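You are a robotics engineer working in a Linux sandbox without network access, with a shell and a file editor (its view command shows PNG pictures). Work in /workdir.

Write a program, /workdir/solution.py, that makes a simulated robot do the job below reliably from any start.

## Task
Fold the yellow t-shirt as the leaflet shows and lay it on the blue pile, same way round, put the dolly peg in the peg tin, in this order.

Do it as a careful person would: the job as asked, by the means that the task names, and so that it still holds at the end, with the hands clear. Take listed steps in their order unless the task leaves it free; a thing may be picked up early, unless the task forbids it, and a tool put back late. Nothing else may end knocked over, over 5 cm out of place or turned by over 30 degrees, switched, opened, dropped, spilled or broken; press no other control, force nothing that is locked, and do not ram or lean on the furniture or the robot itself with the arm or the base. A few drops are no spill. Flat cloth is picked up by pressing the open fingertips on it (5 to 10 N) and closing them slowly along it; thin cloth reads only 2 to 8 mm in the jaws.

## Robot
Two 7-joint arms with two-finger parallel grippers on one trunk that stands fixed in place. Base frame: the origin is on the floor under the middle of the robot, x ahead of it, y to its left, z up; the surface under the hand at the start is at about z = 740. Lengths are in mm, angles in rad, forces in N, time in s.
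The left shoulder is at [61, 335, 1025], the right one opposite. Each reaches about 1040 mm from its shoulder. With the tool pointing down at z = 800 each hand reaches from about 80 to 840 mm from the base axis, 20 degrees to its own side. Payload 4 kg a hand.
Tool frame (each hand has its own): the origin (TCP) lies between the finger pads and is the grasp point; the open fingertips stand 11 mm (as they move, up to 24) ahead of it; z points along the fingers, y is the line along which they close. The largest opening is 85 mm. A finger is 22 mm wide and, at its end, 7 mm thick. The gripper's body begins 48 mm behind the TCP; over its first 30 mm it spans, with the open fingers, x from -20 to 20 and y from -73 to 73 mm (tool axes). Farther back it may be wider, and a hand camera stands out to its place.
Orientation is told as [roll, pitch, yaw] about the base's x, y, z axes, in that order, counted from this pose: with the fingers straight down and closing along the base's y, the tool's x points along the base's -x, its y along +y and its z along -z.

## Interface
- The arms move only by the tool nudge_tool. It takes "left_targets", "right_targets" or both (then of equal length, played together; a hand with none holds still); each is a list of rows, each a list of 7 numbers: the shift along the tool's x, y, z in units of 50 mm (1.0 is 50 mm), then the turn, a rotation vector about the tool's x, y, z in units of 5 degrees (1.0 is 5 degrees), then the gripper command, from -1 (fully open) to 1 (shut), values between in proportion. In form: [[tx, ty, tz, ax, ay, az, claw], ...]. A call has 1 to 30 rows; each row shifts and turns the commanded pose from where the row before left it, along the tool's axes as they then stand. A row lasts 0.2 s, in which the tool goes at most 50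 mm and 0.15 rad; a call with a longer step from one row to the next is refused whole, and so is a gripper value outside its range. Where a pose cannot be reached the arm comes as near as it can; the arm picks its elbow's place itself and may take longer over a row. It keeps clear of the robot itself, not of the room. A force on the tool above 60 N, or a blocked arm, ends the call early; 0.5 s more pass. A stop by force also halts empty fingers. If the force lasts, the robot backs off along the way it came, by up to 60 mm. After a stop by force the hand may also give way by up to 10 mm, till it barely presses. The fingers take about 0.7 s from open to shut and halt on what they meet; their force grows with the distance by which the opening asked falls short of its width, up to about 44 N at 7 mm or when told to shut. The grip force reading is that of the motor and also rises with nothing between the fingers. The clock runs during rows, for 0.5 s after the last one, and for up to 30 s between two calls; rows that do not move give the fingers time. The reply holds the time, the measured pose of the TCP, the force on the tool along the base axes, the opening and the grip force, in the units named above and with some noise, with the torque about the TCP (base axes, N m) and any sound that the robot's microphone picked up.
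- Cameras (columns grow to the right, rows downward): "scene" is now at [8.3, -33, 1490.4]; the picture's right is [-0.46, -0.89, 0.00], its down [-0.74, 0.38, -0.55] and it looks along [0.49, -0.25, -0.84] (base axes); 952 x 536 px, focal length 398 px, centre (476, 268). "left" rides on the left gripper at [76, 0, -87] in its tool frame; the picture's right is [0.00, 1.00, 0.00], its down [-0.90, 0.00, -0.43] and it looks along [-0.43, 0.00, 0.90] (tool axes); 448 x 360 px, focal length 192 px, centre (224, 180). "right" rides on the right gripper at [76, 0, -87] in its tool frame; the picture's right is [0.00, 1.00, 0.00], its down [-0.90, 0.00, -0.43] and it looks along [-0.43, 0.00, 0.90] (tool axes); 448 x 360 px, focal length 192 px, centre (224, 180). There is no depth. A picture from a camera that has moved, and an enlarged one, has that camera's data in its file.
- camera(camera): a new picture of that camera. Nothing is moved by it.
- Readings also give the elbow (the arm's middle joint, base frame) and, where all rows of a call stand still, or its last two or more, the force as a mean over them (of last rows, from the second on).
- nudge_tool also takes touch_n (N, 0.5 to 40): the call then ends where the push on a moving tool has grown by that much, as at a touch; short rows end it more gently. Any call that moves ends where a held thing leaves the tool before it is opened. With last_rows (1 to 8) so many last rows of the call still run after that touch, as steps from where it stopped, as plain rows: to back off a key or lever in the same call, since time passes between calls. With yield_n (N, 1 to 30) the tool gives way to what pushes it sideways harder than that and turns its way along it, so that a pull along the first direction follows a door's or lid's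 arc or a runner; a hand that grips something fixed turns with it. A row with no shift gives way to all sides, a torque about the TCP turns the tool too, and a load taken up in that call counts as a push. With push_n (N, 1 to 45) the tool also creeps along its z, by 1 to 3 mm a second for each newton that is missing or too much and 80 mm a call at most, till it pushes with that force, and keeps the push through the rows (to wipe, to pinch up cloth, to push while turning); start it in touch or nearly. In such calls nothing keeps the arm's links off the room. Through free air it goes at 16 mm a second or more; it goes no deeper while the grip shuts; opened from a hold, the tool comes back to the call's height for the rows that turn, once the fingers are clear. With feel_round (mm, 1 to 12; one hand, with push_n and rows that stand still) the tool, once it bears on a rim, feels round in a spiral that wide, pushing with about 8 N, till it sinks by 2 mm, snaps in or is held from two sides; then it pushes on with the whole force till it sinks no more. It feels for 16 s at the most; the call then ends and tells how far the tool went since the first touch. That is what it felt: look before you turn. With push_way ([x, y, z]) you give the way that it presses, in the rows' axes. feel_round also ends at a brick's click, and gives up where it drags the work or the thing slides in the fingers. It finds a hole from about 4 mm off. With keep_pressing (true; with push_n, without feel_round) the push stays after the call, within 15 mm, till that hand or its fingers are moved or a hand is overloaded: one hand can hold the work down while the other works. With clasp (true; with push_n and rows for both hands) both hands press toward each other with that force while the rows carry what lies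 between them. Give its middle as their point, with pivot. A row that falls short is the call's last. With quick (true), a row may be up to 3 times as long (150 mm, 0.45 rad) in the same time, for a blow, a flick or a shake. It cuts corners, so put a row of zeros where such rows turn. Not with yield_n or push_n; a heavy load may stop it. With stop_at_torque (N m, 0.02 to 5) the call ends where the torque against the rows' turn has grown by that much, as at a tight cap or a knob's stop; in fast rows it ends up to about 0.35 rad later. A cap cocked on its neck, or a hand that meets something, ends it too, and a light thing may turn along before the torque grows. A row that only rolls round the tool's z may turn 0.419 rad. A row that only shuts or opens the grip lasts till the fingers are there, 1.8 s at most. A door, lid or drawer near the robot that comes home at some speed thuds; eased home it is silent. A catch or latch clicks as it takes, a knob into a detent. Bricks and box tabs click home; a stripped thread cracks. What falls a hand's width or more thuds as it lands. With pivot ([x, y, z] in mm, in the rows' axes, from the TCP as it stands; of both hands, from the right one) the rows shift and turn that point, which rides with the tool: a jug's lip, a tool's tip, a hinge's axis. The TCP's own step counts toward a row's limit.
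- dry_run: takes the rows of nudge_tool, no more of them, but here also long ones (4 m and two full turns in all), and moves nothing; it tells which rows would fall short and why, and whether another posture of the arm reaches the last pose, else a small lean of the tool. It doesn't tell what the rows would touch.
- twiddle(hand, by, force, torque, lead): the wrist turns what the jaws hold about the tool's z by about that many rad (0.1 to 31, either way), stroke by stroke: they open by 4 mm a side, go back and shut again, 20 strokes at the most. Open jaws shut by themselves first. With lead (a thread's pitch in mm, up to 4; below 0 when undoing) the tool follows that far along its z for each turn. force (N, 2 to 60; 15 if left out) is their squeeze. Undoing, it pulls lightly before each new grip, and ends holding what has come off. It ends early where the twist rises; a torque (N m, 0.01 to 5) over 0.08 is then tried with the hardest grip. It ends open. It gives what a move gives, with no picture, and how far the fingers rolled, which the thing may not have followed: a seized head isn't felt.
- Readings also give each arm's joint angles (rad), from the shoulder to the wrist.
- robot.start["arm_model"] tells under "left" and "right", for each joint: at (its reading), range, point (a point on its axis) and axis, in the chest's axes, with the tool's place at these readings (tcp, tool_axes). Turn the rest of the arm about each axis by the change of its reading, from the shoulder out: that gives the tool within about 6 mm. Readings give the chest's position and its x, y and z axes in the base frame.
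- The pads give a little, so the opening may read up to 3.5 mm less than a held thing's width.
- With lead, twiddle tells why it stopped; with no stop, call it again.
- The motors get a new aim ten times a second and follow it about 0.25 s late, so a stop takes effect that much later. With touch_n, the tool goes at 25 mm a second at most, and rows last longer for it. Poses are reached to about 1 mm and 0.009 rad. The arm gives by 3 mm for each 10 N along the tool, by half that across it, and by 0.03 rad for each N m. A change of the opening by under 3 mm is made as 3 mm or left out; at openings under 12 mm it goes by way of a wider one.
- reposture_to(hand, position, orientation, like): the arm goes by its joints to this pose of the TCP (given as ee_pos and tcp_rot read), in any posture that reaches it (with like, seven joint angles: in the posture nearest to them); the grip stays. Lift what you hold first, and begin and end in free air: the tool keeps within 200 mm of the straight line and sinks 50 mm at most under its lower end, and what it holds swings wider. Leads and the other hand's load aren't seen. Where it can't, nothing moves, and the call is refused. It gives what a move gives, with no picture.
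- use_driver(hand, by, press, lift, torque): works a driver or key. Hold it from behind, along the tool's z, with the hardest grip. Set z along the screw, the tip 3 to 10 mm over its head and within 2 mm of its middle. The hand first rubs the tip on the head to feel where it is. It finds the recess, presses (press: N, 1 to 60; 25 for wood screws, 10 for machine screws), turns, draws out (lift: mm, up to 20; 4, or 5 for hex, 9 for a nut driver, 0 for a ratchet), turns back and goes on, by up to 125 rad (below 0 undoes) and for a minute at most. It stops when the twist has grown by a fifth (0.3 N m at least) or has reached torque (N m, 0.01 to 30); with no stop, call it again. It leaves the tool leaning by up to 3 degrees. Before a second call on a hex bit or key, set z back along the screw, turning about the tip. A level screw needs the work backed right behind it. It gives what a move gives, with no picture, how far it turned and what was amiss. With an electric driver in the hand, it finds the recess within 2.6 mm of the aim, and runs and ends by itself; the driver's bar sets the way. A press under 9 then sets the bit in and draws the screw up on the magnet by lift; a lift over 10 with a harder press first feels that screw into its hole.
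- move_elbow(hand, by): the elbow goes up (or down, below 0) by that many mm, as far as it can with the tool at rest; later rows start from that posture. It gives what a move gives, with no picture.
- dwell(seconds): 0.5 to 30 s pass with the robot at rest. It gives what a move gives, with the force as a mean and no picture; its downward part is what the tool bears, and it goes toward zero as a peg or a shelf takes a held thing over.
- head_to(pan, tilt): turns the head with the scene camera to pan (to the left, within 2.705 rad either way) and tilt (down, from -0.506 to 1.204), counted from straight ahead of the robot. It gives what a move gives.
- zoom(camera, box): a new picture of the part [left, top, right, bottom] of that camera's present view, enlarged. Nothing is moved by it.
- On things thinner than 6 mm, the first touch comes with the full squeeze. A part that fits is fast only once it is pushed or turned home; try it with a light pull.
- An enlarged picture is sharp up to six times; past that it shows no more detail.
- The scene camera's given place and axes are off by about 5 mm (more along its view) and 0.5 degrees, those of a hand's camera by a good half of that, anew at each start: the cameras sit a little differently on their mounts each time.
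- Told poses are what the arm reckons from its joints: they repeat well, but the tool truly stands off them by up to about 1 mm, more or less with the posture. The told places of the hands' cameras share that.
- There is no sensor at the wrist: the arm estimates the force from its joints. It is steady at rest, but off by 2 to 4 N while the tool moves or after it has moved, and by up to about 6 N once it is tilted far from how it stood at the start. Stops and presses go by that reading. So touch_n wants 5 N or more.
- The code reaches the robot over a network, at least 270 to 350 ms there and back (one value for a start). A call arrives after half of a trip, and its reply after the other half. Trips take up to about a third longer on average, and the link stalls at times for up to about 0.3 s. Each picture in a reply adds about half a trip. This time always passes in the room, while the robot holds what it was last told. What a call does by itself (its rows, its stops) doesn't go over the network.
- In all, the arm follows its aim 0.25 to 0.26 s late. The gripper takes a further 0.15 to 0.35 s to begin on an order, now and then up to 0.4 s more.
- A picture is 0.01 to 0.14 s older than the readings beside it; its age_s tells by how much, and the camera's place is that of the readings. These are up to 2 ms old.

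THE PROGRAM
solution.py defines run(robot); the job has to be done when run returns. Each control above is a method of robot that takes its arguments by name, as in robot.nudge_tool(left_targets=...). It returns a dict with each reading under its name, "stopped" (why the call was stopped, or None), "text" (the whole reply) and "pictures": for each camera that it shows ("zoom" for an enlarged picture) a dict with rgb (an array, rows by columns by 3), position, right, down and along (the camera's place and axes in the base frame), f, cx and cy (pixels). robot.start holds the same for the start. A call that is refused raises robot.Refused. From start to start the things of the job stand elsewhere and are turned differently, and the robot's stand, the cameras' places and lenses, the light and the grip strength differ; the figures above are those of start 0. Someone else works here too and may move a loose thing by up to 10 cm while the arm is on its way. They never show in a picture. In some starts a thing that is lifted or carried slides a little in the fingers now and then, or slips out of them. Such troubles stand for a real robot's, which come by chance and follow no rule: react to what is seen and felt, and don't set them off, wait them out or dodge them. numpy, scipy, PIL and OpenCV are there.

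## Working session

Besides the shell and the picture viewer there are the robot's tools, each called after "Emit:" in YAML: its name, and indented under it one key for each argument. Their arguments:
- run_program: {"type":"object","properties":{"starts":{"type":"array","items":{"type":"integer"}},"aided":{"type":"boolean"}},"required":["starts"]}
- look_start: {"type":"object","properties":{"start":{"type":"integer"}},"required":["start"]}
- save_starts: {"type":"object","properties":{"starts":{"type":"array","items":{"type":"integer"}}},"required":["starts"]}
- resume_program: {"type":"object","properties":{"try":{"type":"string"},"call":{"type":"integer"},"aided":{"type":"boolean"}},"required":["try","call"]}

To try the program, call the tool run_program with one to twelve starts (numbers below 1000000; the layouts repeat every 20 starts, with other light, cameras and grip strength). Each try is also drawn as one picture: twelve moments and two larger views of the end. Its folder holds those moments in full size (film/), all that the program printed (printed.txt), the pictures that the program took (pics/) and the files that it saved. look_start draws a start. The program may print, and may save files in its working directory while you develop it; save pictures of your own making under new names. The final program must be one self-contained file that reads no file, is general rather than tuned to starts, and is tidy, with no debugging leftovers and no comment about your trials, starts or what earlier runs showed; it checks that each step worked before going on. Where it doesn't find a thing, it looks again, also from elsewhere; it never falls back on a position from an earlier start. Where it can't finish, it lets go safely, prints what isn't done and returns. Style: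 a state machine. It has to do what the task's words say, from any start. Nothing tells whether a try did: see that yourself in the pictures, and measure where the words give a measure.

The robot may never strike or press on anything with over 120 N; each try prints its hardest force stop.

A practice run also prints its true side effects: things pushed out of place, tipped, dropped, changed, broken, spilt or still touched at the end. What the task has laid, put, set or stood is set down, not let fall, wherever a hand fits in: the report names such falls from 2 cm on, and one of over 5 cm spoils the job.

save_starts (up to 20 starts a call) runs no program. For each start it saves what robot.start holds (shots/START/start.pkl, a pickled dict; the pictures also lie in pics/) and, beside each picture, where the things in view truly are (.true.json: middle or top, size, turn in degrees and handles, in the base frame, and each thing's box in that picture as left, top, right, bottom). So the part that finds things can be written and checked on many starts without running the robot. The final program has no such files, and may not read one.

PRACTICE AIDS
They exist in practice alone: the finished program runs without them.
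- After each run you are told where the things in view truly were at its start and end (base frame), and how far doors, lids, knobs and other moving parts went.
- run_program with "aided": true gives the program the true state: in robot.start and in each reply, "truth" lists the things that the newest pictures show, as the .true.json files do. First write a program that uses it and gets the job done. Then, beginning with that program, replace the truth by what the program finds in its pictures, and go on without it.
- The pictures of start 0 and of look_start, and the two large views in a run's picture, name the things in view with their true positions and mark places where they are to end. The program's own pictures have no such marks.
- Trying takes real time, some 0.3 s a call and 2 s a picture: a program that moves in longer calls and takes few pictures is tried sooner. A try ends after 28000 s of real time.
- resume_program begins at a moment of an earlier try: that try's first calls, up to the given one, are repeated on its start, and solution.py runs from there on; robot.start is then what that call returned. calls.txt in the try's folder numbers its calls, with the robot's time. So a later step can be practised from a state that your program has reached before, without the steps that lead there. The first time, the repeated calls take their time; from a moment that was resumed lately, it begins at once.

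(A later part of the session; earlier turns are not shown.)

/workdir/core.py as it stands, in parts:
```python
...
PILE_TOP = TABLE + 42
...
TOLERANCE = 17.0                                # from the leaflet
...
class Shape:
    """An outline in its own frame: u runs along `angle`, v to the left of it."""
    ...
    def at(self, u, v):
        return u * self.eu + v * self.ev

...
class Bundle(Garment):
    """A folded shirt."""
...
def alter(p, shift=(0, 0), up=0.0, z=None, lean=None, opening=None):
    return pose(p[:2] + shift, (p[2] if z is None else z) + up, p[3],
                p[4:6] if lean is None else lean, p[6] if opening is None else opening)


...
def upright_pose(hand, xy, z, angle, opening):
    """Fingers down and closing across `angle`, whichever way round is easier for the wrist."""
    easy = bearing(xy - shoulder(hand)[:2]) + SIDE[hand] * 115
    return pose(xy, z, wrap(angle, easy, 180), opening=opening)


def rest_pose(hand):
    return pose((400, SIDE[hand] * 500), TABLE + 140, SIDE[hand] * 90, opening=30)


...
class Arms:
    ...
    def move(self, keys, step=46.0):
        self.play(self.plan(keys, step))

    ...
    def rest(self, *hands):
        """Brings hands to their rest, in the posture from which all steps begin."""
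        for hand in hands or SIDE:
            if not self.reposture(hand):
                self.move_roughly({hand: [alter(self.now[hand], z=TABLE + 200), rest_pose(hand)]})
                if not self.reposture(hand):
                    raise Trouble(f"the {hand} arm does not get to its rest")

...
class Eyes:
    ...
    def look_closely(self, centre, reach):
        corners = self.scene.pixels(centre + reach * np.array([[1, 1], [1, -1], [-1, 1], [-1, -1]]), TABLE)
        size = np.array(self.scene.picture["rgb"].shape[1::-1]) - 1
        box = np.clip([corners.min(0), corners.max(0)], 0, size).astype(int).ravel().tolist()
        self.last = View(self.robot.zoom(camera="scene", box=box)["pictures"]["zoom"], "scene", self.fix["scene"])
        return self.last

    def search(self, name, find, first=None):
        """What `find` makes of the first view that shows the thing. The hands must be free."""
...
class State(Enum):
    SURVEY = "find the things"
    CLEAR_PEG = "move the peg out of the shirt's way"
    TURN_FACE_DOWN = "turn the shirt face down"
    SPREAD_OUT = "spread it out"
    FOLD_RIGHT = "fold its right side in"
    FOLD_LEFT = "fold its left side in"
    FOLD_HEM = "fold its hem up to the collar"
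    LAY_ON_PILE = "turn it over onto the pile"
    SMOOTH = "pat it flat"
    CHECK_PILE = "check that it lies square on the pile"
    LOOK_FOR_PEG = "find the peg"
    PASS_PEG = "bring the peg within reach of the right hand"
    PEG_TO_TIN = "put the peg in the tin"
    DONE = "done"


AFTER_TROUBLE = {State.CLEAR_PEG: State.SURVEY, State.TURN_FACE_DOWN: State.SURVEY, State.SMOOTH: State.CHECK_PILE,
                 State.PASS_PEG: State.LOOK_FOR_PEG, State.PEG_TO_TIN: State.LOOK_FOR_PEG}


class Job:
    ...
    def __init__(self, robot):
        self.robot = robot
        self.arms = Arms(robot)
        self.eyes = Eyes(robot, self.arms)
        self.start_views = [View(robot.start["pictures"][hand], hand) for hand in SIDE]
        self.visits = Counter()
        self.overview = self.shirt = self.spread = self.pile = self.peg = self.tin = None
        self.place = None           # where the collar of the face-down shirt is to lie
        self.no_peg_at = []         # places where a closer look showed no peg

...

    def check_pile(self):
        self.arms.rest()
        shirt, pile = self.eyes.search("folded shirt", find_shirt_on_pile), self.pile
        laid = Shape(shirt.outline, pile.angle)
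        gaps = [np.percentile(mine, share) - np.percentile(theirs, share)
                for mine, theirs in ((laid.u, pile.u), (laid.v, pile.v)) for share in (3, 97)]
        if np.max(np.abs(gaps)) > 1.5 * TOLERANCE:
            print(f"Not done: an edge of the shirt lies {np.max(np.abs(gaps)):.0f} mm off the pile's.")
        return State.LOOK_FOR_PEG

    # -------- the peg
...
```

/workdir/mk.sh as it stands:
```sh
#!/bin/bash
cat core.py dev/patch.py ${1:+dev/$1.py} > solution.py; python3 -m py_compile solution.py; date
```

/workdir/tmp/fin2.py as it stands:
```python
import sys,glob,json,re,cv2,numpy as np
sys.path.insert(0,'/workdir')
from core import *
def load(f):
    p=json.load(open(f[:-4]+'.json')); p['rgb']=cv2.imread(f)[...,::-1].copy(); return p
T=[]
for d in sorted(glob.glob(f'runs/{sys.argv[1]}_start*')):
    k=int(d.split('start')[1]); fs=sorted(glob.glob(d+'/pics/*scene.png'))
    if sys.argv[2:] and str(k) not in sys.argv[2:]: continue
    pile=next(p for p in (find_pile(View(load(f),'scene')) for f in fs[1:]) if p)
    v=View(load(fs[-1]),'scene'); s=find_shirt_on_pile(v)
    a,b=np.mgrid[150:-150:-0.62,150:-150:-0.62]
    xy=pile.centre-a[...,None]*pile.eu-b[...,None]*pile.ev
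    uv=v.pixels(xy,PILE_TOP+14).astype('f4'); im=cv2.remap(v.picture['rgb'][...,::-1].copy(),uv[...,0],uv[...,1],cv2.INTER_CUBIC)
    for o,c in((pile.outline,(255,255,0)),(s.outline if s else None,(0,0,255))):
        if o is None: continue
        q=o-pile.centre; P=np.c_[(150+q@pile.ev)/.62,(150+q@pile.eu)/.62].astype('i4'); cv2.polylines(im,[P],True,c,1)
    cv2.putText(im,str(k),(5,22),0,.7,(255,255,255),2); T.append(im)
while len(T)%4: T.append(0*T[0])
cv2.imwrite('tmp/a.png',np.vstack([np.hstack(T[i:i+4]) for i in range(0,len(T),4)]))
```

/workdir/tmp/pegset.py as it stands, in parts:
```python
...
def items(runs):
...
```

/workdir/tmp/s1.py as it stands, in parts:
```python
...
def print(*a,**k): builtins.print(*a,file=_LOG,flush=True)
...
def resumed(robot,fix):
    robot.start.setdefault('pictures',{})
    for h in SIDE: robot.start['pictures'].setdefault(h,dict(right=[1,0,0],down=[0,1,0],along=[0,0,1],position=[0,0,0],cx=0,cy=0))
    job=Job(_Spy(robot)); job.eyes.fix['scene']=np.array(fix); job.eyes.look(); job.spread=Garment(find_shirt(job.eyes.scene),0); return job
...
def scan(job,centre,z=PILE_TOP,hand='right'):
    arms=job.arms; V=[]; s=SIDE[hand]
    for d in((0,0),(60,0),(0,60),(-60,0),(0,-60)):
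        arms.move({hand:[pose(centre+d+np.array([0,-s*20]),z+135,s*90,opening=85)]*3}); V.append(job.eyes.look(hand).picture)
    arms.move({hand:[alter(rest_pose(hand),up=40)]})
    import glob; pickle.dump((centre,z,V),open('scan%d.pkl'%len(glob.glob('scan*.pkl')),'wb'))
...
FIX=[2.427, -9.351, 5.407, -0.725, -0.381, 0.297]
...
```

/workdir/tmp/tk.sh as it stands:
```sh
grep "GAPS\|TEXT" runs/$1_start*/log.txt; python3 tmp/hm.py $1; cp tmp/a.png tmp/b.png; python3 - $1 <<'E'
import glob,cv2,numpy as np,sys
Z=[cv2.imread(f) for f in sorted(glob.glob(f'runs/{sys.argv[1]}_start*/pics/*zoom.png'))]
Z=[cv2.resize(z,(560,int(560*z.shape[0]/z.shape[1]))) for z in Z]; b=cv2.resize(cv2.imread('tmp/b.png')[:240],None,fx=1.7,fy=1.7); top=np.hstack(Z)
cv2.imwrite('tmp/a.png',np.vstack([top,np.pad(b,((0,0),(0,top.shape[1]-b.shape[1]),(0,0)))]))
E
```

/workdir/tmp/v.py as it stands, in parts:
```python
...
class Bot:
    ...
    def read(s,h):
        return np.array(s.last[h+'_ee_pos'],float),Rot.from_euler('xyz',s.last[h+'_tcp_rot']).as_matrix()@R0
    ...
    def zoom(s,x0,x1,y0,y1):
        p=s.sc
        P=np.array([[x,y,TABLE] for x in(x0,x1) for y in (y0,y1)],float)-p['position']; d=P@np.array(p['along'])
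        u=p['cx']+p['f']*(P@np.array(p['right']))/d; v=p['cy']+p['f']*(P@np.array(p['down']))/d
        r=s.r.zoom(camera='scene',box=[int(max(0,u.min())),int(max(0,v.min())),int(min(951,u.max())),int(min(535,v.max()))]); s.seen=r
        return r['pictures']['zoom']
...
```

View /workdir/tmp/a.png

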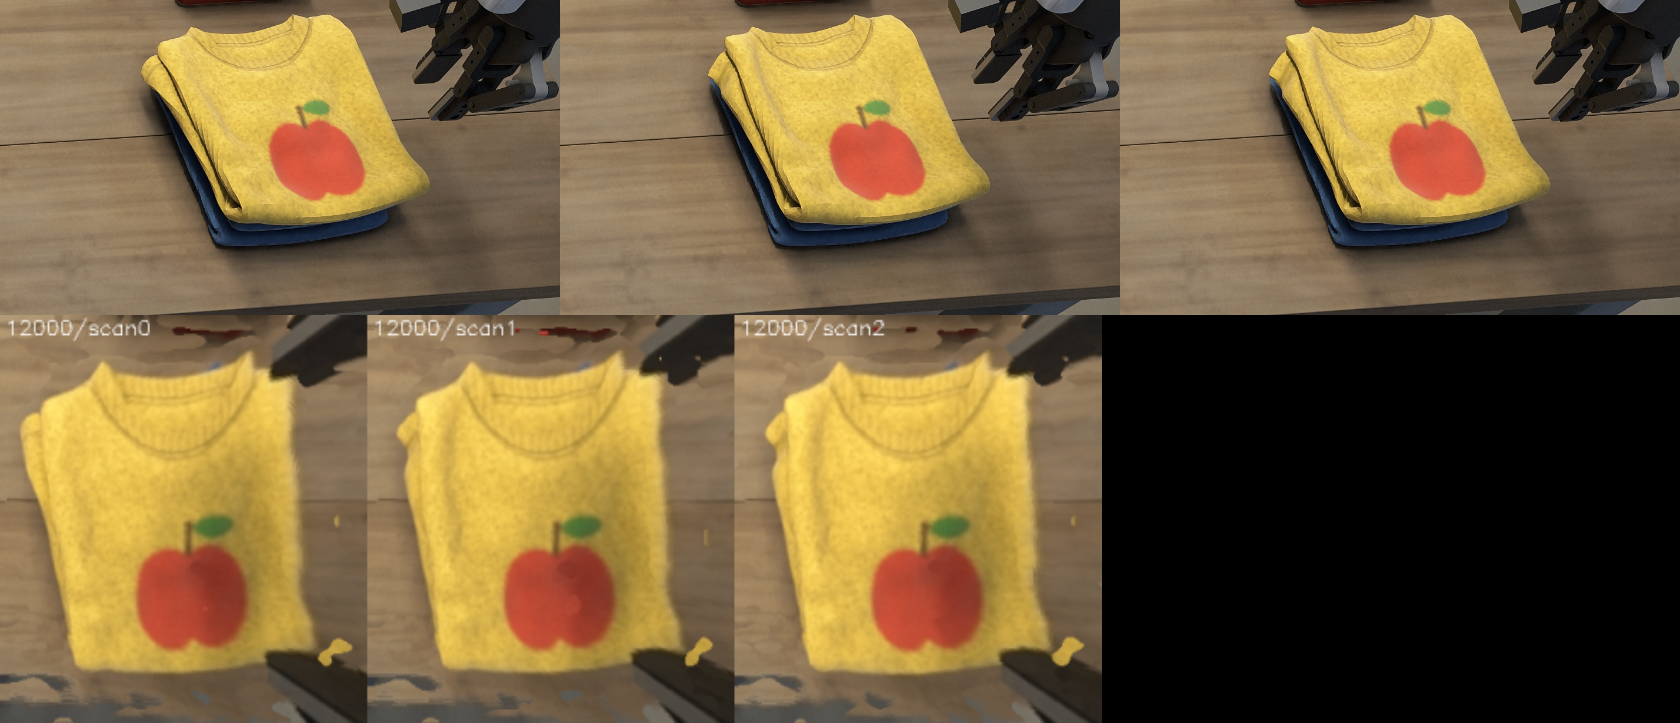

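```bash
cd /workdir && python3 - <<'E'
s=open('core.py').read()
def rep(a,b):
    global s
    assert s.count(a)==1,a
    s=s.replace(a,b)
rep('''    CHECK_PILE = "check that it lies square on the pile"
''','''    TUCK_IN = "tuck in what juts out"
    CHECK_PILE = "check that it lies square on the pile"
''')
rep('''AFTER_TROUBLE = {State.CLEAR_PEG: State.SURVEY, State.TURN_FACE_DOWN: State.SURVEY, State.SMOOTH: State.CHECK_PILE,
                 State.PASS_PEG''','''AFTER_TROUBLE = {State.CLEAR_PEG: State.SURVEY, State.TURN_FACE_DOWN: State.SURVEY,
                 State.SMOOTH: State.CHECK_PILE, State.TUCK_IN: State.CHECK_PILE,
                 State.PASS_PEG''')
rep('''self.spread = self.pile = self.peg''','''self.spread = self.laid = self.pile = self.peg''')
rep('''    def check_pile(self):
        self.arms.rest()
        shirt, pile = self.eyes.search("folded shirt", find_shirt_on_pile), self.pile
        laid = Shape(shirt.outline, pile.angle)
        gaps = [np.percentile(mine, share) - np.percentile(theirs, share)
                for mine, theirs in ((laid.u, pile.u), (laid.v, pile.v)) for share in (3, 97)]
        if np.max(np.abs(gaps)) > 1.5 * TOLERANCE:
            print(f"Not done: an edge of the shirt lies {np.max(np.abs(gaps)):.0f} mm off the pile's.")
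        return State.LOOK_FOR_PEG
''','''    def tuck_in(self):
        """Pushes the cloth back over the pile's open side, with the fingertips just above the pile."""
        arms, pile, laid = self.arms, self.pile, self.laid
        u = np.mean(laid.u[laid.v < laid.v.min() + 3])
        outside, edge = (upright_pose("right", pile.at(u, v), PILE_TOP + 3, pile.angle, 0)
                         for v in (laid.v.min() - 25, pile.edge[-1](u) - 4))
        arms.move({"right": [alter(outside, up=67)]})
        arms.move({"right": [outside]}, step=25)
        arms.move({"right": [edge]}, step=5)
        arms.move({"right": [alter(edge, -20 * pile.ev, up=up) for up in (2, 67)]}, step=15)
        arms.move({"right": [alter(rest_pose("right"), up=20)]})
        return State.CHECK_PILE

    def check_pile(self):
        self.arms.rest()
        shirt, pile = self.eyes.search("folded shirt", find_shirt_on_pile), self.pile
        laid = self.laid = Shape(shirt.outline, pile.angle)
        if laid.v.min() < pile.v.min() - TOLERANCE and self.visits[State.TUCK_IN] < 2:
            return State.TUCK_IN
        gaps = [np.percentile(mine, share) - np.percentile(theirs, share)
                for mine, theirs in ((laid.u, pile.u), (laid.v, pile.v)) for share in (3, 97)]
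        if np.max(np.abs(gaps)) > 1.5 * TOLERANCE:
            print(f"Not done: an edge of the shirt lies {np.max(np.abs(gaps)):.0f} mm off the pile's.")
        return State.LOOK_FOR_PEG
''')
open('core.py','w').write(s)
E
cat tmp/mime.py | cut -c1-220
```

```text
# kinematic dry run of the whole job on ideal shapes
import sys,os,runpy,json,numpy as np
sys.path.insert(0,'/workdir/tmp'); os.environ['OMP_NUM_THREADS']='1'
from kin import Fake
from multiprocessing import Pool
os.chdir('/workdir/tmp')
def dense(P):
    P=np.array(P,float); return np.concatenate([np.linspace(a,c,int(np.linalg.norm(a-c))+1,endpoint=False) for a,c in zip(P,np.roll(P,-1,0))])
H=[(0,163),(258,163),(247,203),(340,255),(406,140),(443,55),(432,0)]; H=np.array(H+[(u,-v) for u,v in H[-2::-1]],float)
def one(k):
    G=runpy.run_path('/workdir/solution.py')['run'].__globals__; out=[]; G['print']=lambda *a,**kw:out.append(' '.join(map(str,a))) if str(a[0]).startswith(('Could','Not','While','NOREP','Trace','   TEXT','PLAN')) else N
    G.update(eval(sys.argv[1]) if len(sys.argv)>1 else {})
    f=Fake(k); T=f.start['truth']; unit=G['unit']; Box=G['Box']; job=G['Job'](f); E=job.eyes
    g=lambda n:[t for t in T if t['name']==n and 'centre' in t]
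    sh=g('yellow t-shirt')[0]; o=np.mean(sh['own_corners'][:2],0)[:2]; a=G['bearing'](np.array(sh['neck'][:2])-o)
    up=dense([o+u*unit(a)+v*unit(a+90) for u,v in H]); pl=max(g('folded blue t-shirt'),key=lambda t:t['centre'][2]); c=np.array(pl['centre'][:2]); pa=pl['yaw']+90
    pile=G['Bundle'](dense([c+u*unit(pa)+v*unit(pa+90) for u,v in((-115,-87),(85,-87),(103,-55),(92,0),(103,55),(85,87),(-115,87))]),180)
    W=dict(peg=Box(np.array(g('dolly peg')[0]['centre'][:2]),g('dolly peg')[0]['yaw'],92,16),stage=0); tin=Box(np.array(g('peg tin')[0]['centre'][:2]),90,137,75)
    def search(name,find,first=None):
        if name=='free place': return find(None)
        return {'shirt':up,'pile':pile,'folded shirt':pile,'peg':W['peg'],'tin':tin}[name]
    E.search=search; E.look=lambda *a:None; E.check_unmoved=lambda *a:None
    G.update(find_free_spot=lambda v,w,b=None:w+(0,20),find_pile=lambda v:pile,find_tin=lambda v:tin,find_peg=lambda v,p:W['peg'],shows_print=lambda *a:W['stage']==0,find_shirt_on_pile=lambda v:pile)
    def meas(v): job.shirt=G['Garment'](up,180)
    job.measure_spread_shirt=meas; job.holds_peg=lambda:True
    rel=job.arms.release
    def release(keys):
        rel(keys)
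        if job.visits[G['State'].FOLD_RIGHT]==0: W['stage']=1
        else: W['stage']+=1 if len(keys)==2 else 0.5
    G['Garment'].corner_gap=lambda s,m: 30
    job.arms.release=release
    sp=job.set_peg_down
    def setp(floor): W['peg']=Box(job.arms.now[job.arms.holding][:2],90,92,16); return sp(floor)
    job.set_peg_down=setp
    pl0=job.plan_laying
    def plan(*a):
        r=pl0(*a); out.append('pitch %d,%d roll %d/%d'%(r[0][1][2],r[0][-1][2],*r[1].values())); return r
    job.plan_laying=plan
    def las(kind,z,centre=None):
        P=np.c_[443-H[:,0],H[:,1]]; s=W['stage']
        if s>=2: P[:,1]=np.maximum(P[:,1],-91)
        if s>=3: P[:,1]=np.minimum(P[:,1],91)
        if s>=4: P[:,0]=np.minimum(P[:,0],224)
        return kind(dense(P+job.place),0)
    job.look_at_shirt=las
    job.run()
    tight=sorted((v[0],t) for t,v in f.gaps.items())[:2]
    return '%2d t%d %s %s j6 %.1f/%.1f jmax %.2f %s'%(k,f.s['time'],''.join(s.name[0]+s.name[-1].lower() for s,n in job.visits.items() if 'PEG' in s.name for _ in range(n)),tight,*f.j6.values(),f.j7,[x[-260:] for x in ou
if __name__=='__main__':
    with Pool(os.cpu_count()) as p:
        for s in p.map(one,range(20),1): print(s.replace("'",''))
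```

```bash
cd /workdir && ./mk.sh && sed "s/'folded shirt':pile,/'folded shirt':G['Bundle'](pile.outline-20*pile.ev,180),/; s/if 'PEG' in s.name/if 'PEG' in s.name or 'TUCK' in s.name/" tmp/mime.py > tmp/mime2.py && timeout 560 python3 tmp/mime2.py | sed 's/\[(.*)\] j6/j6/' | cut -c1-120
(cat dev/h0.txt; cat <<'E'
def run(robot):
    job=resumed(robot,FIX['scene']); job.eyes.fix={k:np.array(v) for k,v in FIX.items()}; job.pile=Bundle(np.array(PILE,float),180)
    job.spread.outline=job.spread.outline-job.spread.outline.mean(0)+(520,0)
    job.survey=lambda: State.CHECK_PILE; job.run(); print('END',job.laid.v.min()-job.pile.v.min()); job.eyes.look_closely(job.pile.centre,170); scan(job,job.pile.centre)
E
) > dev/h3.py; ./mk.sh h3
```

```text
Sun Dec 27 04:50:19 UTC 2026
 0 t362 CgTnTnLgLgLgPgPn j6 -0.9/-0.9 jmax 2.87 [pitch 20,10 roll 40/15]
 1 t332 TnTnLgLgLgPgPn j6 -0.8/-0.8 jmax 2.83 [pitch 15,10 roll 35/15]
 2 t369 CgTnTnLgLgLgPgPn j6 -0.7/-0.7 jmax 2.75 [pitch 15,0 roll 30/20]
 3 t335 TnTnLgLgLgPgPn j6 -1.0/-0.9 jmax 2.74 [pitch 40,10 roll 45/15]
 4 t364 CgTnTnLgLgLgPgPn j6 -0.7/-0.7 jmax 2.63 [pitch 20,10 roll 40/25]
 5 t364 CgTnTnLgLgLgPgPn j6 -0.9/-0.9 jmax 2.68 [pitch 40,10 roll 35/15]
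 6 t362 CgTnTnLgLgLgPgPn j6 -0.5/-0.5 jmax 2.74 [pitch 15,-10 roll 20/25]
 7 t333 TnTnLgLgLgPgPn j6 -0.9/-0.8 jmax 2.70 [pitch 15,10 roll 25/30]
 8 t331 TnTnLgLgLgPgPn j6 -0.7/-0.7 jmax 2.65 [pitch 15,10 roll 25/25]
 9 t363 CgTnTnLgLgLgPgPn j6 -0.8/-0.8 jmax 2.61 [pitch 30,10 roll 30/15]
10 t332 TnTnLgLgLgPgPn j6 -0.9/-0.9 jmax 2.77 [pitch 15,10 roll 30/15]
11 t360 CgTnTnLgLgLgPgPn j6 -0.9/-0.9 jmax 2.71 [pitch 15,10 roll 35/15]
12 t331 TnTnLgLgLgPgPn j6 -0.7/-0.6 jmax 2.73 [pitch 15,10 roll 20/30]
13 t359 CgTnTnLgLgLgPgPn j6 -0.5/-0.5 jmax 2.67 [pitch 15,10 roll 20/20]
14 t365 CgTnTnLgLgLgPgPn j6 -0.9/-0.9 jmax 2.71 [pitch 50,10 roll 50/15]
15 t330 TnTnLgLgLgPgPn j6 -0.6/-0.6 jmax 2.77 [pitch 15,10 roll 20/15]
16 t333 TnTnLgLgLgPgPn j6 -0.8/-0.7 jmax 2.59 [pitch 30,10 roll 40/15]
17 t332 TnTnLgLgLgPgPn j6 -0.7/-0.6 jmax 2.70 [pitch 15,10 roll 30/25]
18 t332 TnTnLgLgLgPgPn j6 -0.8/-0.8 jmax 2.66 [pitch 15,10 roll 25/20]
19 t332 TnTnLgLgLgPgPn j6 -0.8/-0.8 jmax 2.62 [pitch 15,10 roll 35/15]
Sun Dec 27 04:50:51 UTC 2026
```

Emit:
resume_program:
  try: "061_start12000"
  call: 107
  aided: true

```text
start 12000: the program ran to its end; ended at 403 s after 65 calls; force stops 0; side effects: none; picture: runs/065_start12000/film.png
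truly, at the start (base frame, mm): yellow t-shirt middle [542.0, -52.0, 742.0], its own corners (two of the hem, then the upper outer ends) [[306.0, 108.0, 742.0], [315.0, -225.0, 742.0], [664.0, -301.0, 743.0], [650.0, 203.0, 743.0]], the middle of its top edge [745.0, -46.0, 742.0], 100% lying open; dolly peg middle [459.0, 180.0, 748.0], turned -19.0 degrees; peg tin top [665.0, -450.0, 744.0], turned -90.0 degrees; folded blue t-shirt middle [457.0, -426.0, 771.0], turned -83.0 degrees; folded blue t-shirt middle [457.0, -419.0, 750.0], turned -86.0 degrees; peg tin middle [665.0, -450.0, 757.0], turned -90.0 degrees
truly, at the end (base frame, mm): yellow t-shirt middle [441.0, -425.0, 793.0], its own corners (two of the hem, then the upper outer ends) [[538.0, -347.0, 788.0], [545.0, -460.0, 787.0], [443.0, -387.0, 793.0], [474.0, -459.0, 790.0]], the middle of its top edge [554.0, -422.0, 783.0], 28% lying open; dolly peg middle [662.0, -449.0, 752.0], turned -91.0 degrees; peg tin top [665.0, -450.0, 744.0], turned -90.0 degrees; folded blue t-shirt middle [457.0, -426.0, 771.0], turned -83.0 degrees; folded blue t-shirt middle [457.0, -419.0, 750.0], turned -86.0 degrees; peg tin middle [665.0, -450.0, 757.0], turned -90.0 degrees
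```

```bash
cd /workdir && cp core.py solution.py; cp core.py old/core_065.py; grep "STATE\|Could\|END\|Not done\|TEXT" runs/065_start12000/log.txt; awk 'length>120' solution.py | wc -l; bash tmp/tk.sh 065 2>&1 | tail -2; python3 -c "
import cv2,glob
cv2.imwrite('tmp/a.png',cv2.imread(sorted(glob.glob('runs/065_start12000/pics/*zoom.png'))[-1]))"
```

```text
STATE CHECK_PILE t=294
STATE TUCK_IN t=297
STATE CHECK_PILE t=311
STATE TUCK_IN t=313
STATE CHECK_PILE t=328
STATE LOOK_FOR_PEG t=330
STATE PASS_PEG t=330
   TEXT touch_down<set_peg_down<shift_peg stopped in row 6 (left hand): the force on the tool changed by as much as was asked; the commanded pose now lies on the row's line, as far along as the tool got ["stopped in row 6 (left hand): the force on the tool changed by as much as was asked; the commanded pose now lies on the row's line, as far along as the tool got"]
STATE LOOK_FOR_PEG t=358
STATE PEG_TO_TIN t=358
STATE LOOK_FOR_PEG t=388
END -22.4007841149849
0
   TEXT touch_down<set_peg_down<shift_peg stopped in row 6 (left hand): the force on the tool changed by as much as was asked; the commanded pose now lies on the row's line, as far along as the tool got ["stopped in row 6 (left hand): the force on the tool changed by as much as was asked; the commanded pose now lies on the row's line, as far along as the tool got"]
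065_start12000/scan0.pkl pct [12. 22. 27. 31. 36. 40.] up 13 q 0.56
```

View /workdir/tmp/a.png

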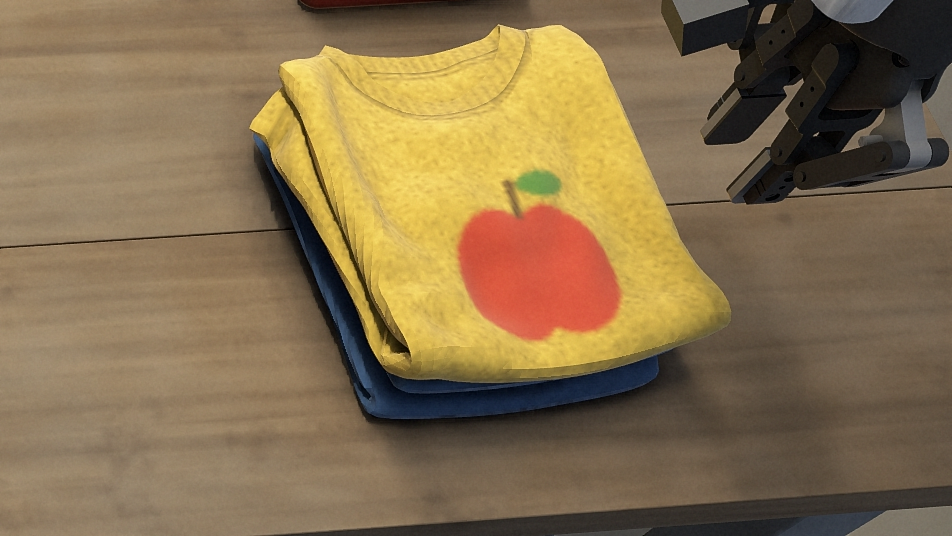

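```bash
cd /workdir && cmp core.py solution.py && echo same
```

```text
same
```

Emit:
run_program:
  starts: [13012,13013,13014,13015,13016,13017,13018,13019,13020,13021,13022,13023]
  aided: false

```text
start 13012: the program ran to its end; ended at 336 s after 122 calls; force stops 0; side effects: none; picture: runs/066_start13012/film.png
truly, at the start (base frame, mm): yellow t-shirt middle [436.0, -6.0, 742.0], its own corners (two of the hem, then the upper outer ends) [[206.0, 163.0, 742.0], [203.0, -170.0, 742.0], [548.0, -260.0, 743.0], [554.0, 245.0, 743.0]], the middle of its top edge [639.0, -8.0, 742.0], 100% lying open; dolly peg middle [317.0, 403.0, 748.0], turned 119.0 degrees; peg tin top [565.0, -400.0, 744.0], turned -90.0 degrees; folded blue t-shirt middle [334.0, -346.0, 771.0], turned -88.0 degrees; peg tin middle [565.0, -400.0, 757.0], turned -90.0 degrees; folded blue t-shirt middle [333.0, -342.0, 750.0], turned -90.0 degrees
truly, at the end (base frame, mm): yellow t-shirt middle [312.0, -346.0, 794.0], its own corners (two of the hem, then the upper outer ends) [[410.0, -306.0, 786.0], [384.0, -380.0, 794.0], [343.0, -299.0, 795.0], [343.0, -402.0, 790.0]], the middle of its top edge [425.0, -343.0, 783.0], 25% lying open; dolly peg middle [565.0, -401.0, 752.0], turned 90.0 degrees; peg tin top [565.0, -400.0, 744.0], turned -90.0 degrees; folded blue t-shirt middle [334.0, -346.0, 771.0], turned -88.0 degrees; folded blue t-shirt middle [333.0, -342.0, 750.0], turned -90.0 degrees; peg tin middle [565.0, -400.0, 757.0], turned -90.0 degrees

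start 13013: the program ran to its end; ended at 350 s after 141 calls; force stops 0; side effects: none; picture: runs/066_start13013/film.png
truly, at the start (base frame, mm): yellow t-shirt middle [440.0, 63.0, 742.0], its own corners (two of the hem, then the upper outer ends) [[195.0, 209.0, 742.0], [224.0, -123.0, 742.0], [576.0, -178.0, 743.0], [532.0, 325.0, 743.0]], the middle of its top edge [642.0, 81.0, 742.0], 100% lying open; dolly peg middle [304.0, 363.0, 748.0], turned 109.0 degrees; peg tin top [565.0, -350.0, 744.0], turned -90.0 degrees; folded blue t-shirt middle [366.0, -313.0, 771.0], turned -75.0 degrees; folded blue t-shirt middle [364.0, -305.0, 750.0], turned -77.0 degrees; leaflet middle [819.0, 61.0, 873.0], turned -89.0 degrees; peg tin middle [565.0, -350.0, 757.0], turned -90.0 degrees
truly, at the end (base frame, mm): yellow t-shirt middle [344.0, -315.0, 794.0], its own corners (two of the hem, then the upper outer ends) [[429.0, -255.0, 786.0], [434.0, -323.0, 788.0], [378.0, -260.0, 797.0], [368.0, -348.0, 794.0]], the middle of its top edge [445.0, -276.0, 783.0], 26% lying open; dolly peg middle [564.0, -350.0, 752.0], turned 90.0 degrees; peg tin top [565.0, -350.0, 744.0], turned -90.0 degrees; folded blue t-shirt middle [365.0, -313.0, 771.0], turned -75.0 degrees; folded blue t-shirt middle [364.0, -305.0, 750.0], turned -77.0 degrees; peg tin middle [565.0, -350.0, 757.0], turned -90.0 degrees

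start 13014: the program ran to its end; ended at 416 s after 169 calls; force stops 0; side effects: none; picture: runs/066_start13014/film.png
truly, at the start (base frame, mm): yellow t-shirt middle [549.0, -119.0, 742.0], its own corners (two of the hem, then the upper outer ends) [[338.0, 73.0, 742.0], [300.0, -258.0, 742.0], [634.0, -383.0, 743.0], [692.0, 118.0, 743.0]], the middle of its top edge [751.0, -142.0, 742.0], 100% lying open; dolly peg middle [383.0, 164.0, 748.0], turned 134.0 degrees; peg tin top [665.0, -550.0, 744.0], turned -90.0 degrees; folded blue t-shirt middle [438.0, -575.0, 771.0], turned -88.0 degrees; folded blue t-shirt middle [437.0, -571.0, 750.0], turned -91.0 degrees; peg tin middle [665.0, -550.0, 757.0], turned -90.0 degrees
truly, at the end (base frame, mm): yellow t-shirt middle [422.0, -574.0, 793.0], its own corners (two of the hem, then the upper outer ends) [[512.0, -527.0, 786.0], [520.0, -627.0, 787.0], [452.0, -537.0, 794.0], [448.0, -615.0, 791.0]], the middle of its top edge [539.0, -573.0, 783.0], 28% lying open; dolly peg middle [664.0, -551.0, 752.0], turned 90.0 degrees; peg tin top [665.0, -550.0, 744.0], turned -90.0 degrees; folded blue t-shirt middle [438.0, -579.0, 771.0], turned -90.0 degrees; folded blue t-shirt middle [436.0, -574.0, 750.0], turned -92.0 degrees; peg tin middle [665.0, -550.0, 757.0], turned -90.0 degrees

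start 13015: the program ran to its end; ended at 318 s after 122 calls; force stops 0; side effects: none; picture: runs/066_start13015/film.png
truly, at the start (base frame, mm): yellow t-shirt middle [466.0, 60.0, 742.0], its own corners (two of the hem, then the upper outer ends) [[235.0, 226.0, 742.0], [235.0, -107.0, 742.0], [581.0, -193.0, 743.0], [581.0, 312.0, 743.0]], the middle of its top edge [669.0, 60.0, 742.0], 100% lying open; dolly peg middle [367.0, 401.0, 748.0], turned -172.0 degrees; peg tin top [565.0, -350.0, 744.0], turned -90.0 degrees; peg tin middle [565.0, -350.0, 757.0], turned -90.0 degrees; folded blue t-shirt middle [367.0, -334.0, 771.0], turned -69.0 degrees; folded blue t-shirt middle [365.0, -330.0, 750.0], turned -72.0 degrees; leaflet middle [816.0, -55.0, 873.0], turned -91.0 degrees
truly, at the end (base frame, mm): yellow t-shirt middle [348.0, -339.0, 793.0], its own corners (two of the hem, then the upper outer ends) [[423.0, -257.0, 787.0], [461.0, -344.0, 787.0], [352.0, -296.0, 794.0], [359.0, -361.0, 787.0]], the middle of its top edge [456.0, -304.0, 783.0], 28% lying open; dolly peg middle [563.0, -349.0, 752.0], turned 90.0 degrees; peg tin top [565.0, -350.0, 744.0], turned -90.0 degrees; folded blue t-shirt middle [367.0, -334.0, 771.0], turned -69.0 degrees; folded blue t-shirt middle [365.0, -330.0, 750.0], turned -72.0 degrees; peg tin middle [565.0, -350.0, 757.0], turned -90.0 degrees

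start 13016: the program ran to its end; ended at 357 s after 141 calls; force stops 0; side effects: none; picture: runs/066_start13016/film.png
truly, at the start (base frame, mm): yellow t-shirt middle [458.0, -29.0, 742.0], its own corners (two of the hem, then the upper outer ends) [[220.0, 128.0, 742.0], [234.0, -205.0, 742.0], [583.0, -276.0, 743.0], [562.0, 228.0, 743.0]], the middle of its top edge [661.0, -20.0, 742.0], 100% lying open; dolly peg middle [390.0, 320.0, 748.0], turned 38.0 degrees; peg tin top [565.0, -450.0, 744.0], turned -90.0 degrees; peg tin middle [565.0, -450.0, 757.0], turned -90.0 degrees; folded blue t-shirt middle [367.0, -467.0, 771.0], turned -101.0 degrees; folded blue t-shirt middle [365.0, -467.0, 750.0], turned -104.0 degrees; leaflet middle [802.0, -49.0, 873.0], turned -89.0 degrees
truly, at the end (base frame, mm): yellow t-shirt middle [350.0, -459.0, 794.0], its own corners (two of the hem, then the upper outer ends) [[459.0, -436.0, 789.0], [415.0, -516.0, 788.0], [391.0, -415.0, 795.0], [364.0, -501.0, 797.0]], the middle of its top edge [466.0, -481.0, 783.0], 28% lying open; dolly peg middle [565.0, -450.0, 752.0], turned 90.0 degrees; peg tin top [565.0, -450.0, 744.0], turned -90.0 degrees; folded blue t-shirt middle [366.0, -467.0, 771.0], turned -101.0 degrees; folded blue t-shirt middle [365.0, -467.0, 750.0], turned -104.0 degrees; peg tin middle [565.0, -450.0, 757.0], turned -90.0 degrees

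start 13017: the program ran to its end; ended at 327 s after 123 calls; force stops 0; side effects: none; picture: runs/066_start13017/film.png
truly, at the start (base frame, mm): yellow t-shirt middle [420.0, 73.0, 742.0], its own corners (two of the hem, then the upper outer ends) [[189.0, 240.0, 742.0], [188.0, -93.0, 742.0], [534.0, -180.0, 743.0], [536.0, 325.0, 743.0]], the middle of its top edge [623.0, 72.0, 742.0], 100% lying open; dolly peg middle [327.0, 361.0, 748.0], turned 110.0 degrees; peg tin top [565.0, -350.0, 744.0], turned -90.0 degrees; leaflet middle [824.0, 8.0, 873.0], turned -88.0 degrees; folded blue t-shirt middle [352.0, -393.0, 771.0], turned -94.0 degrees; peg tin middle [565.0, -350.0, 757.0], turned -90.0 degrees; folded blue t-shirt middle [350.0, -394.0, 750.0], turned -97.0 degrees
truly, at the end (base frame, mm): yellow t-shirt middle [339.0, -388.0, 794.0], its own corners (two of the hem, then the upper outer ends) [[423.0, -354.0, 785.0], [425.0, -439.0, 786.0], [366.0, -348.0, 795.0], [356.0, -431.0, 791.0]], the middle of its top edge [453.0, -404.0, 783.0], 28% lying open; dolly peg middle [564.0, -349.0, 752.0], turned 90.0 degrees; peg tin top [565.0, -350.0, 744.0], turned -90.0 degrees; folded blue t-shirt middle [352.0, -393.0, 771.0], turned -94.0 degrees; folded blue t-shirt middle [350.0, -394.0, 750.0], turned -97.0 degrees; peg tin middle [565.0, -350.0, 757.0], turned -90.0 degrees

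start 13018: the program ran to its end; ended at 326 s after 122 calls; force stops 0; side effects: none; picture: runs/066_start13018/film.png
truly, at the start (base frame, mm): yellow t-shirt middle [497.0, -7.0, 742.0], its own corners (two of the hem, then the upper outer ends) [[266.0, 159.0, 742.0], [266.0, -174.0, 742.0], [612.0, -260.0, 743.0], [612.0, 245.0, 743.0]], the middle of its top edge [700.0, -7.0, 742.0], 100% lying open; dolly peg middle [459.0, 395.0, 748.0], turned -46.0 degrees; peg tin top [615.0, -400.0, 744.0], turned -90.0 degrees; folded blue t-shirt middle [380.0, -356.0, 771.0], turned -90.0 degrees; folded blue t-shirt middle [379.0, -354.0, 750.0], turned -93.0 degrees; peg tin middle [615.0, -400.0, 757.0], turned -90.0 degrees
truly, at the end (base frame, mm): yellow t-shirt middle [366.0, -358.0, 793.0], its own corners (two of the hem, then the upper outer ends) [[455.0, -315.0, 786.0], [453.0, -401.0, 785.0], [407.0, -310.0, 795.0], [395.0, -407.0, 791.0]], the middle of its top edge [481.0, -364.0, 783.0], 28% lying open; dolly peg middle [615.0, -401.0, 752.0], turned -90.0 degrees; peg tin top [615.0, -400.0, 744.0], turned -90.0 degrees; folded blue t-shirt middle [380.0, -356.0, 771.0], turned -90.0 degrees; folded blue t-shirt middle [379.0, -354.0, 750.0], turned -93.0 degrees; peg tin middle [615.0, -400.0, 757.0], turned -90.0 degrees

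start 13019: the program ran to its end; ended at 316 s after 122 calls; force stops 0; side effects: none; picture: runs/066_start13019/film.png
truly, at the start (base frame, mm): yellow t-shirt middle [483.0, 37.0, 742.0], its own corners (two of the hem, then the upper outer ends) [[252.0, 204.0, 742.0], [252.0, -129.0, 742.0], [598.0, -215.0, 743.0], [598.0, 289.0, 743.0]], the middle of its top edge [686.0, 37.0, 742.0], 100% lying open; dolly peg middle [495.0, 409.0, 748.0], turned 167.0 degrees; peg tin top [615.0, -400.0, 744.0], turned -90.0 degrees; folded blue t-shirt middle [388.0, -406.0, 771.0], turned -88.0 degrees; peg tin middle [615.0, -400.0, 757.0], turned -90.0 degrees; folded blue t-shirt middle [386.0, -402.0, 750.0], turned -91.0 degrees
truly, at the end (base frame, mm): yellow t-shirt middle [372.0, -403.0, 793.0], its own corners (two of the hem, then the upper outer ends) [[466.0, -359.0, 788.0], [466.0, -431.0, 790.0], [406.0, -365.0, 795.0], [398.0, -449.0, 791.0]], the middle of its top edge [488.0, -395.0, 783.0], 27% lying open; dolly peg middle [615.0, -399.0, 752.0], turned 89.0 degrees; peg tin top [615.0, -400.0, 744.0], turned -90.0 degrees; folded blue t-shirt middle [388.0, -406.0, 771.0], turned -88.0 degrees; folded blue t-shirt middle [386.0, -402.0, 750.0], turned -91.0 degrees; peg tin middle [615.0, -400.0, 757.0], turned -90.0 degrees

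start 13020: the program ran to its end; ended at 366 s after 141 calls; force stops 0; side effects: none; picture: runs/066_start13020/film.png
truly, at the start (base frame, mm): yellow t-shirt middle [542.0, -52.0, 742.0], its own corners (two of the hem, then the upper outer ends) [[306.0, 108.0, 742.0], [315.0, -225.0, 742.0], [664.0, -301.0, 743.0], [650.0, 203.0, 743.0]], the middle of its top edge [745.0, -46.0, 742.0], 100% lying open; dolly peg middle [459.0, 180.0, 748.0], turned -19.0 degrees; peg tin top [665.0, -450.0, 744.0], turned -90.0 degrees; folded blue t-shirt middle [457.0, -426.0, 771.0], turned -83.0 degrees; folded blue t-shirt middle [457.0, -419.0, 750.0], turned -86.0 degrees; peg tin middle [665.0, -450.0, 757.0], turned -90.0 degrees
truly, at the end (base frame, mm): yellow t-shirt middle [438.0, -427.0, 795.0], its own corners (two of the hem, then the upper outer ends) [[525.0, -383.0, 786.0], [524.0, -461.0, 785.0], [472.0, -392.0, 799.0], [450.0, -461.0, 796.0]], the middle of its top edge [554.0, -423.0, 783.0], 27% lying open; dolly peg middle [663.0, -450.0, 752.0], turned -90.0 degrees; peg tin top [665.0, -450.0, 744.0], turned -90.0 degrees; folded blue t-shirt middle [457.0, -426.0, 771.0], turned -83.0 degrees; folded blue t-shirt middle [457.0, -419.0, 750.0], turned -86.0 degrees; peg tin middle [665.0, -450.0, 757.0], turned -90.0 degrees

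start 13021: the program ran to its end; ended at 339 s after 130 calls; force stops 0; side effects: none; picture: runs/066_start13021/film.png
truly, at the start (base frame, mm): yellow t-shirt middle [472.0, 58.0, 742.0], its own corners (two of the hem, then the upper outer ends) [[228.0, 205.0, 742.0], [255.0, -127.0, 742.0], [607.0, -184.0, 743.0], [565.0, 319.0, 743.0]], the middle of its top edge [674.0, 75.0, 742.0], 100% lying open; dolly peg middle [427.0, 313.0, 748.0], turned -19.0 degrees; peg tin top [565.0, -400.0, 744.0], turned -90.0 degrees; peg tin middle [565.0, -400.0, 757.0], turned -90.0 degrees; folded blue t-shirt middle [383.0, -426.0, 771.0], turned -89.0 degrees; folded blue t-shirt middle [382.0, -423.0, 750.0], turned -92.0 degrees; leaflet middle [805.0, -50.0, 873.0], turned -93.0 degrees
truly, at the end (base frame, mm): yellow t-shirt middle [364.0, -417.0, 794.0], its own corners (two of the hem, then the upper outer ends) [[464.0, -370.0, 787.0], [452.0, -441.0, 788.0], [380.0, -374.0, 796.0], [382.0, -450.0, 791.0]], the middle of its top edge [480.0, -413.0, 783.0], 27% lying open; dolly peg middle [565.0, -399.0, 752.0], turned -90.0 degrees; peg tin top [565.0, -400.0, 744.0], turned -90.0 degrees; folded blue t-shirt middle [383.0, -426.0, 771.0], turned -89.0 degrees; folded blue t-shirt middle [382.0, -423.0, 750.0], turned -92.0 degrees; peg tin middle [565.0, -400.0, 757.0], turned -90.0 degrees

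start 13022: the program ran to its end; ended at 361 s after 144 calls; force stops 0; side effects: none; picture: runs/066_start13022/film.png
truly, at the start (base frame, mm): yellow t-shirt middle [435.0, 1.0, 742.0], its own corners (two of the hem, then the upper outer ends) [[199.0, 161.0, 742.0], [209.0, -172.0, 742.0], [557.0, -248.0, 743.0], [542.0, 257.0, 743.0]], the middle of its top edge [638.0, 7.0, 742.0], 100% lying open; dolly peg middle [455.0, 287.0, 748.0], turned -177.0 degrees; peg tin top [565.0, -400.0, 744.0], turned -90.0 degrees; folded blue t-shirt middle [368.0, -362.0, 771.0], turned -99.0 degrees; folded blue t-shirt middle [366.0, -363.0, 750.0], turned -102.0 degrees; peg tin middle [565.0, -400.0, 757.0], turned -90.0 degrees; leaflet middle [810.0, -109.0, 873.0], turned -86.0 degrees
truly, at the end (base frame, mm): yellow t-shirt middle [348.0, -357.0, 794.0], its own corners (two of the hem, then the upper outer ends) [[416.0, -331.0, 794.0], [415.0, -405.0, 791.0], [381.0, -331.0, 795.0], [372.0, -379.0, 789.0]], the middle of its top edge [459.0, -390.0, 783.0], 28% lying open; dolly peg middle [566.0, -400.0, 752.0], turned 90.0 degrees; peg tin top [565.0, -400.0, 744.0], turned -90.0 degrees; folded blue t-shirt middle [368.0, -361.0, 771.0], turned -99.0 degrees; folded blue t-shirt middle [366.0, -363.0, 750.0], turned -102.0 degrees; peg tin middle [565.0, -400.0, 757.0], turned -90.0 degrees

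start 13023: the program ran to its end; ended at 348 s after 138 calls; force stops 0; side effects: none; picture: runs/066_start13023/film.png
truly, at the start (base frame, mm): yellow t-shirt middle [578.0, -29.0, 742.0], its own corners (two of the hem, then the upper outer ends) [[349.0, 140.0, 742.0], [345.0, -193.0, 742.0], [690.0, -283.0, 743.0], [696.0, 222.0, 743.0]], the middle of its top edge [781.0, -32.0, 742.0], 100% lying open; dolly peg middle [383.0, 363.0, 748.0], turned -163.0 degrees; peg tin top [665.0, -500.0, 744.0], turned -90.0 degrees; folded blue t-shirt middle [459.0, -515.0, 771.0], turned -86.0 degrees; folded blue t-shirt middle [460.0, -509.0, 750.0], turned -88.0 degrees; peg tin middle [665.0, -500.0, 757.0], turned -90.0 degrees
truly, at the end (base frame, mm): yellow t-shirt middle [450.0, -510.0, 793.0], its own corners (two of the hem, then the upper outer ends) [[544.0, -435.0, 790.0], [544.0, -541.0, 788.0], [502.0, -472.0, 799.0], [483.0, -546.0, 791.0]], the middle of its top edge [563.0, -495.0, 783.0], 28% lying open; dolly peg middle [664.0, -496.0, 752.0], turned 91.0 degrees; peg tin top [665.0, -500.0, 744.0], turned -90.0 degrees; folded blue t-shirt middle [459.0, -516.0, 771.0], turned -86.0 degrees; folded blue t-shirt middle [460.0, -510.0, 750.0], turned -89.0 degrees; peg tin middle [665.0, -500.0, 757.0], turned -90.0 degrees
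```

```bash
cd /workdir && for d in runs/066_*; do echo "$d: $(cat $d/printed.txt)"; done; python3 tmp/fin.py 066; python3 tmp/fin2.py 066
```

```text
runs/066_start13012: 
runs/066_start13013: 
runs/066_start13014: 
runs/066_start13015: 
runs/066_start13016: 
runs/066_start13017: 
runs/066_start13018: 
runs/066_start13019: 
runs/066_start13020: 
runs/066_start13021: 
runs/066_start13022: 
runs/066_start13023: 
13012 149_scene.png size 167x214 (pile 177x223) turn -0.8 | out: collar -13 near 3 sides -2 -3 | furthest out -12 3 -2 -3 | collar back True
13013 170_scene.png size 172x214 (pile 176x224) turn 2.5 | out: collar -14 near 3 sides 6 -4 | furthest out -11 3 10 -3 | collar back True
13014 163_scene.png size 186x217 (pile 165x223) turn -5.1 | out: collar 0 near 5 sides 3 13 | furthest out 0 4 3 10 | collar back True
13015 147_scene.png size 186x219 (pile 169x218) turn 0.7 | out: collar -2 near 3 sides 15 10 | furthest out -3 3 16 10 | collar back True
13016 170_scene.png size 170x214 (pile 174x218) turn -1.3 | out: collar -5 near 1 sides 4 0 | furthest out -5 1 7 1 | collar back True
13017 150_scene.png size 181x219 (pile 171x216) turn 2.2 | out: collar 3 near -2 sides 15 5 | furthest out 3 -2 16 5 | collar back True
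13018 150_scene.png size 181x218 (pile 173x219) turn 2.0 | out: collar -4 near 1 sides 7 8 | furthest out -2 0 10 8 | collar back True
13019 151_scene.png size 175x218 (pile 172x217) turn 4.4 | out: collar -3 near 3 sides 10 -0 | furthest out -2 4 11 -0 | collar back True
13020 169_scene.png size 174x218 (pile 175x221) turn -1.2 | out: collar -4 near 1 sides 1 6 | furthest out -3 1 2 6 | collar back True
13021 158_scene.png size 168x213 (pile 171x215) turn 3.8 | out: collar -7 near 2 sides 12 -7 | furthest out -3 2 17 -6 | collar back True
13022 172_scene.png size 181x221 (pile 175x220) turn 4.3 | out: collar -6 near 4 sides 11 1 | furthest out -4 4 14 1 | collar back True
13023 165_scene.png size 170x210 (pile 165x210) turn 3.3 | out: collar 4 near -6 sides 13 -3 | furthest out 5 -5 17 -1 | collar back True
```

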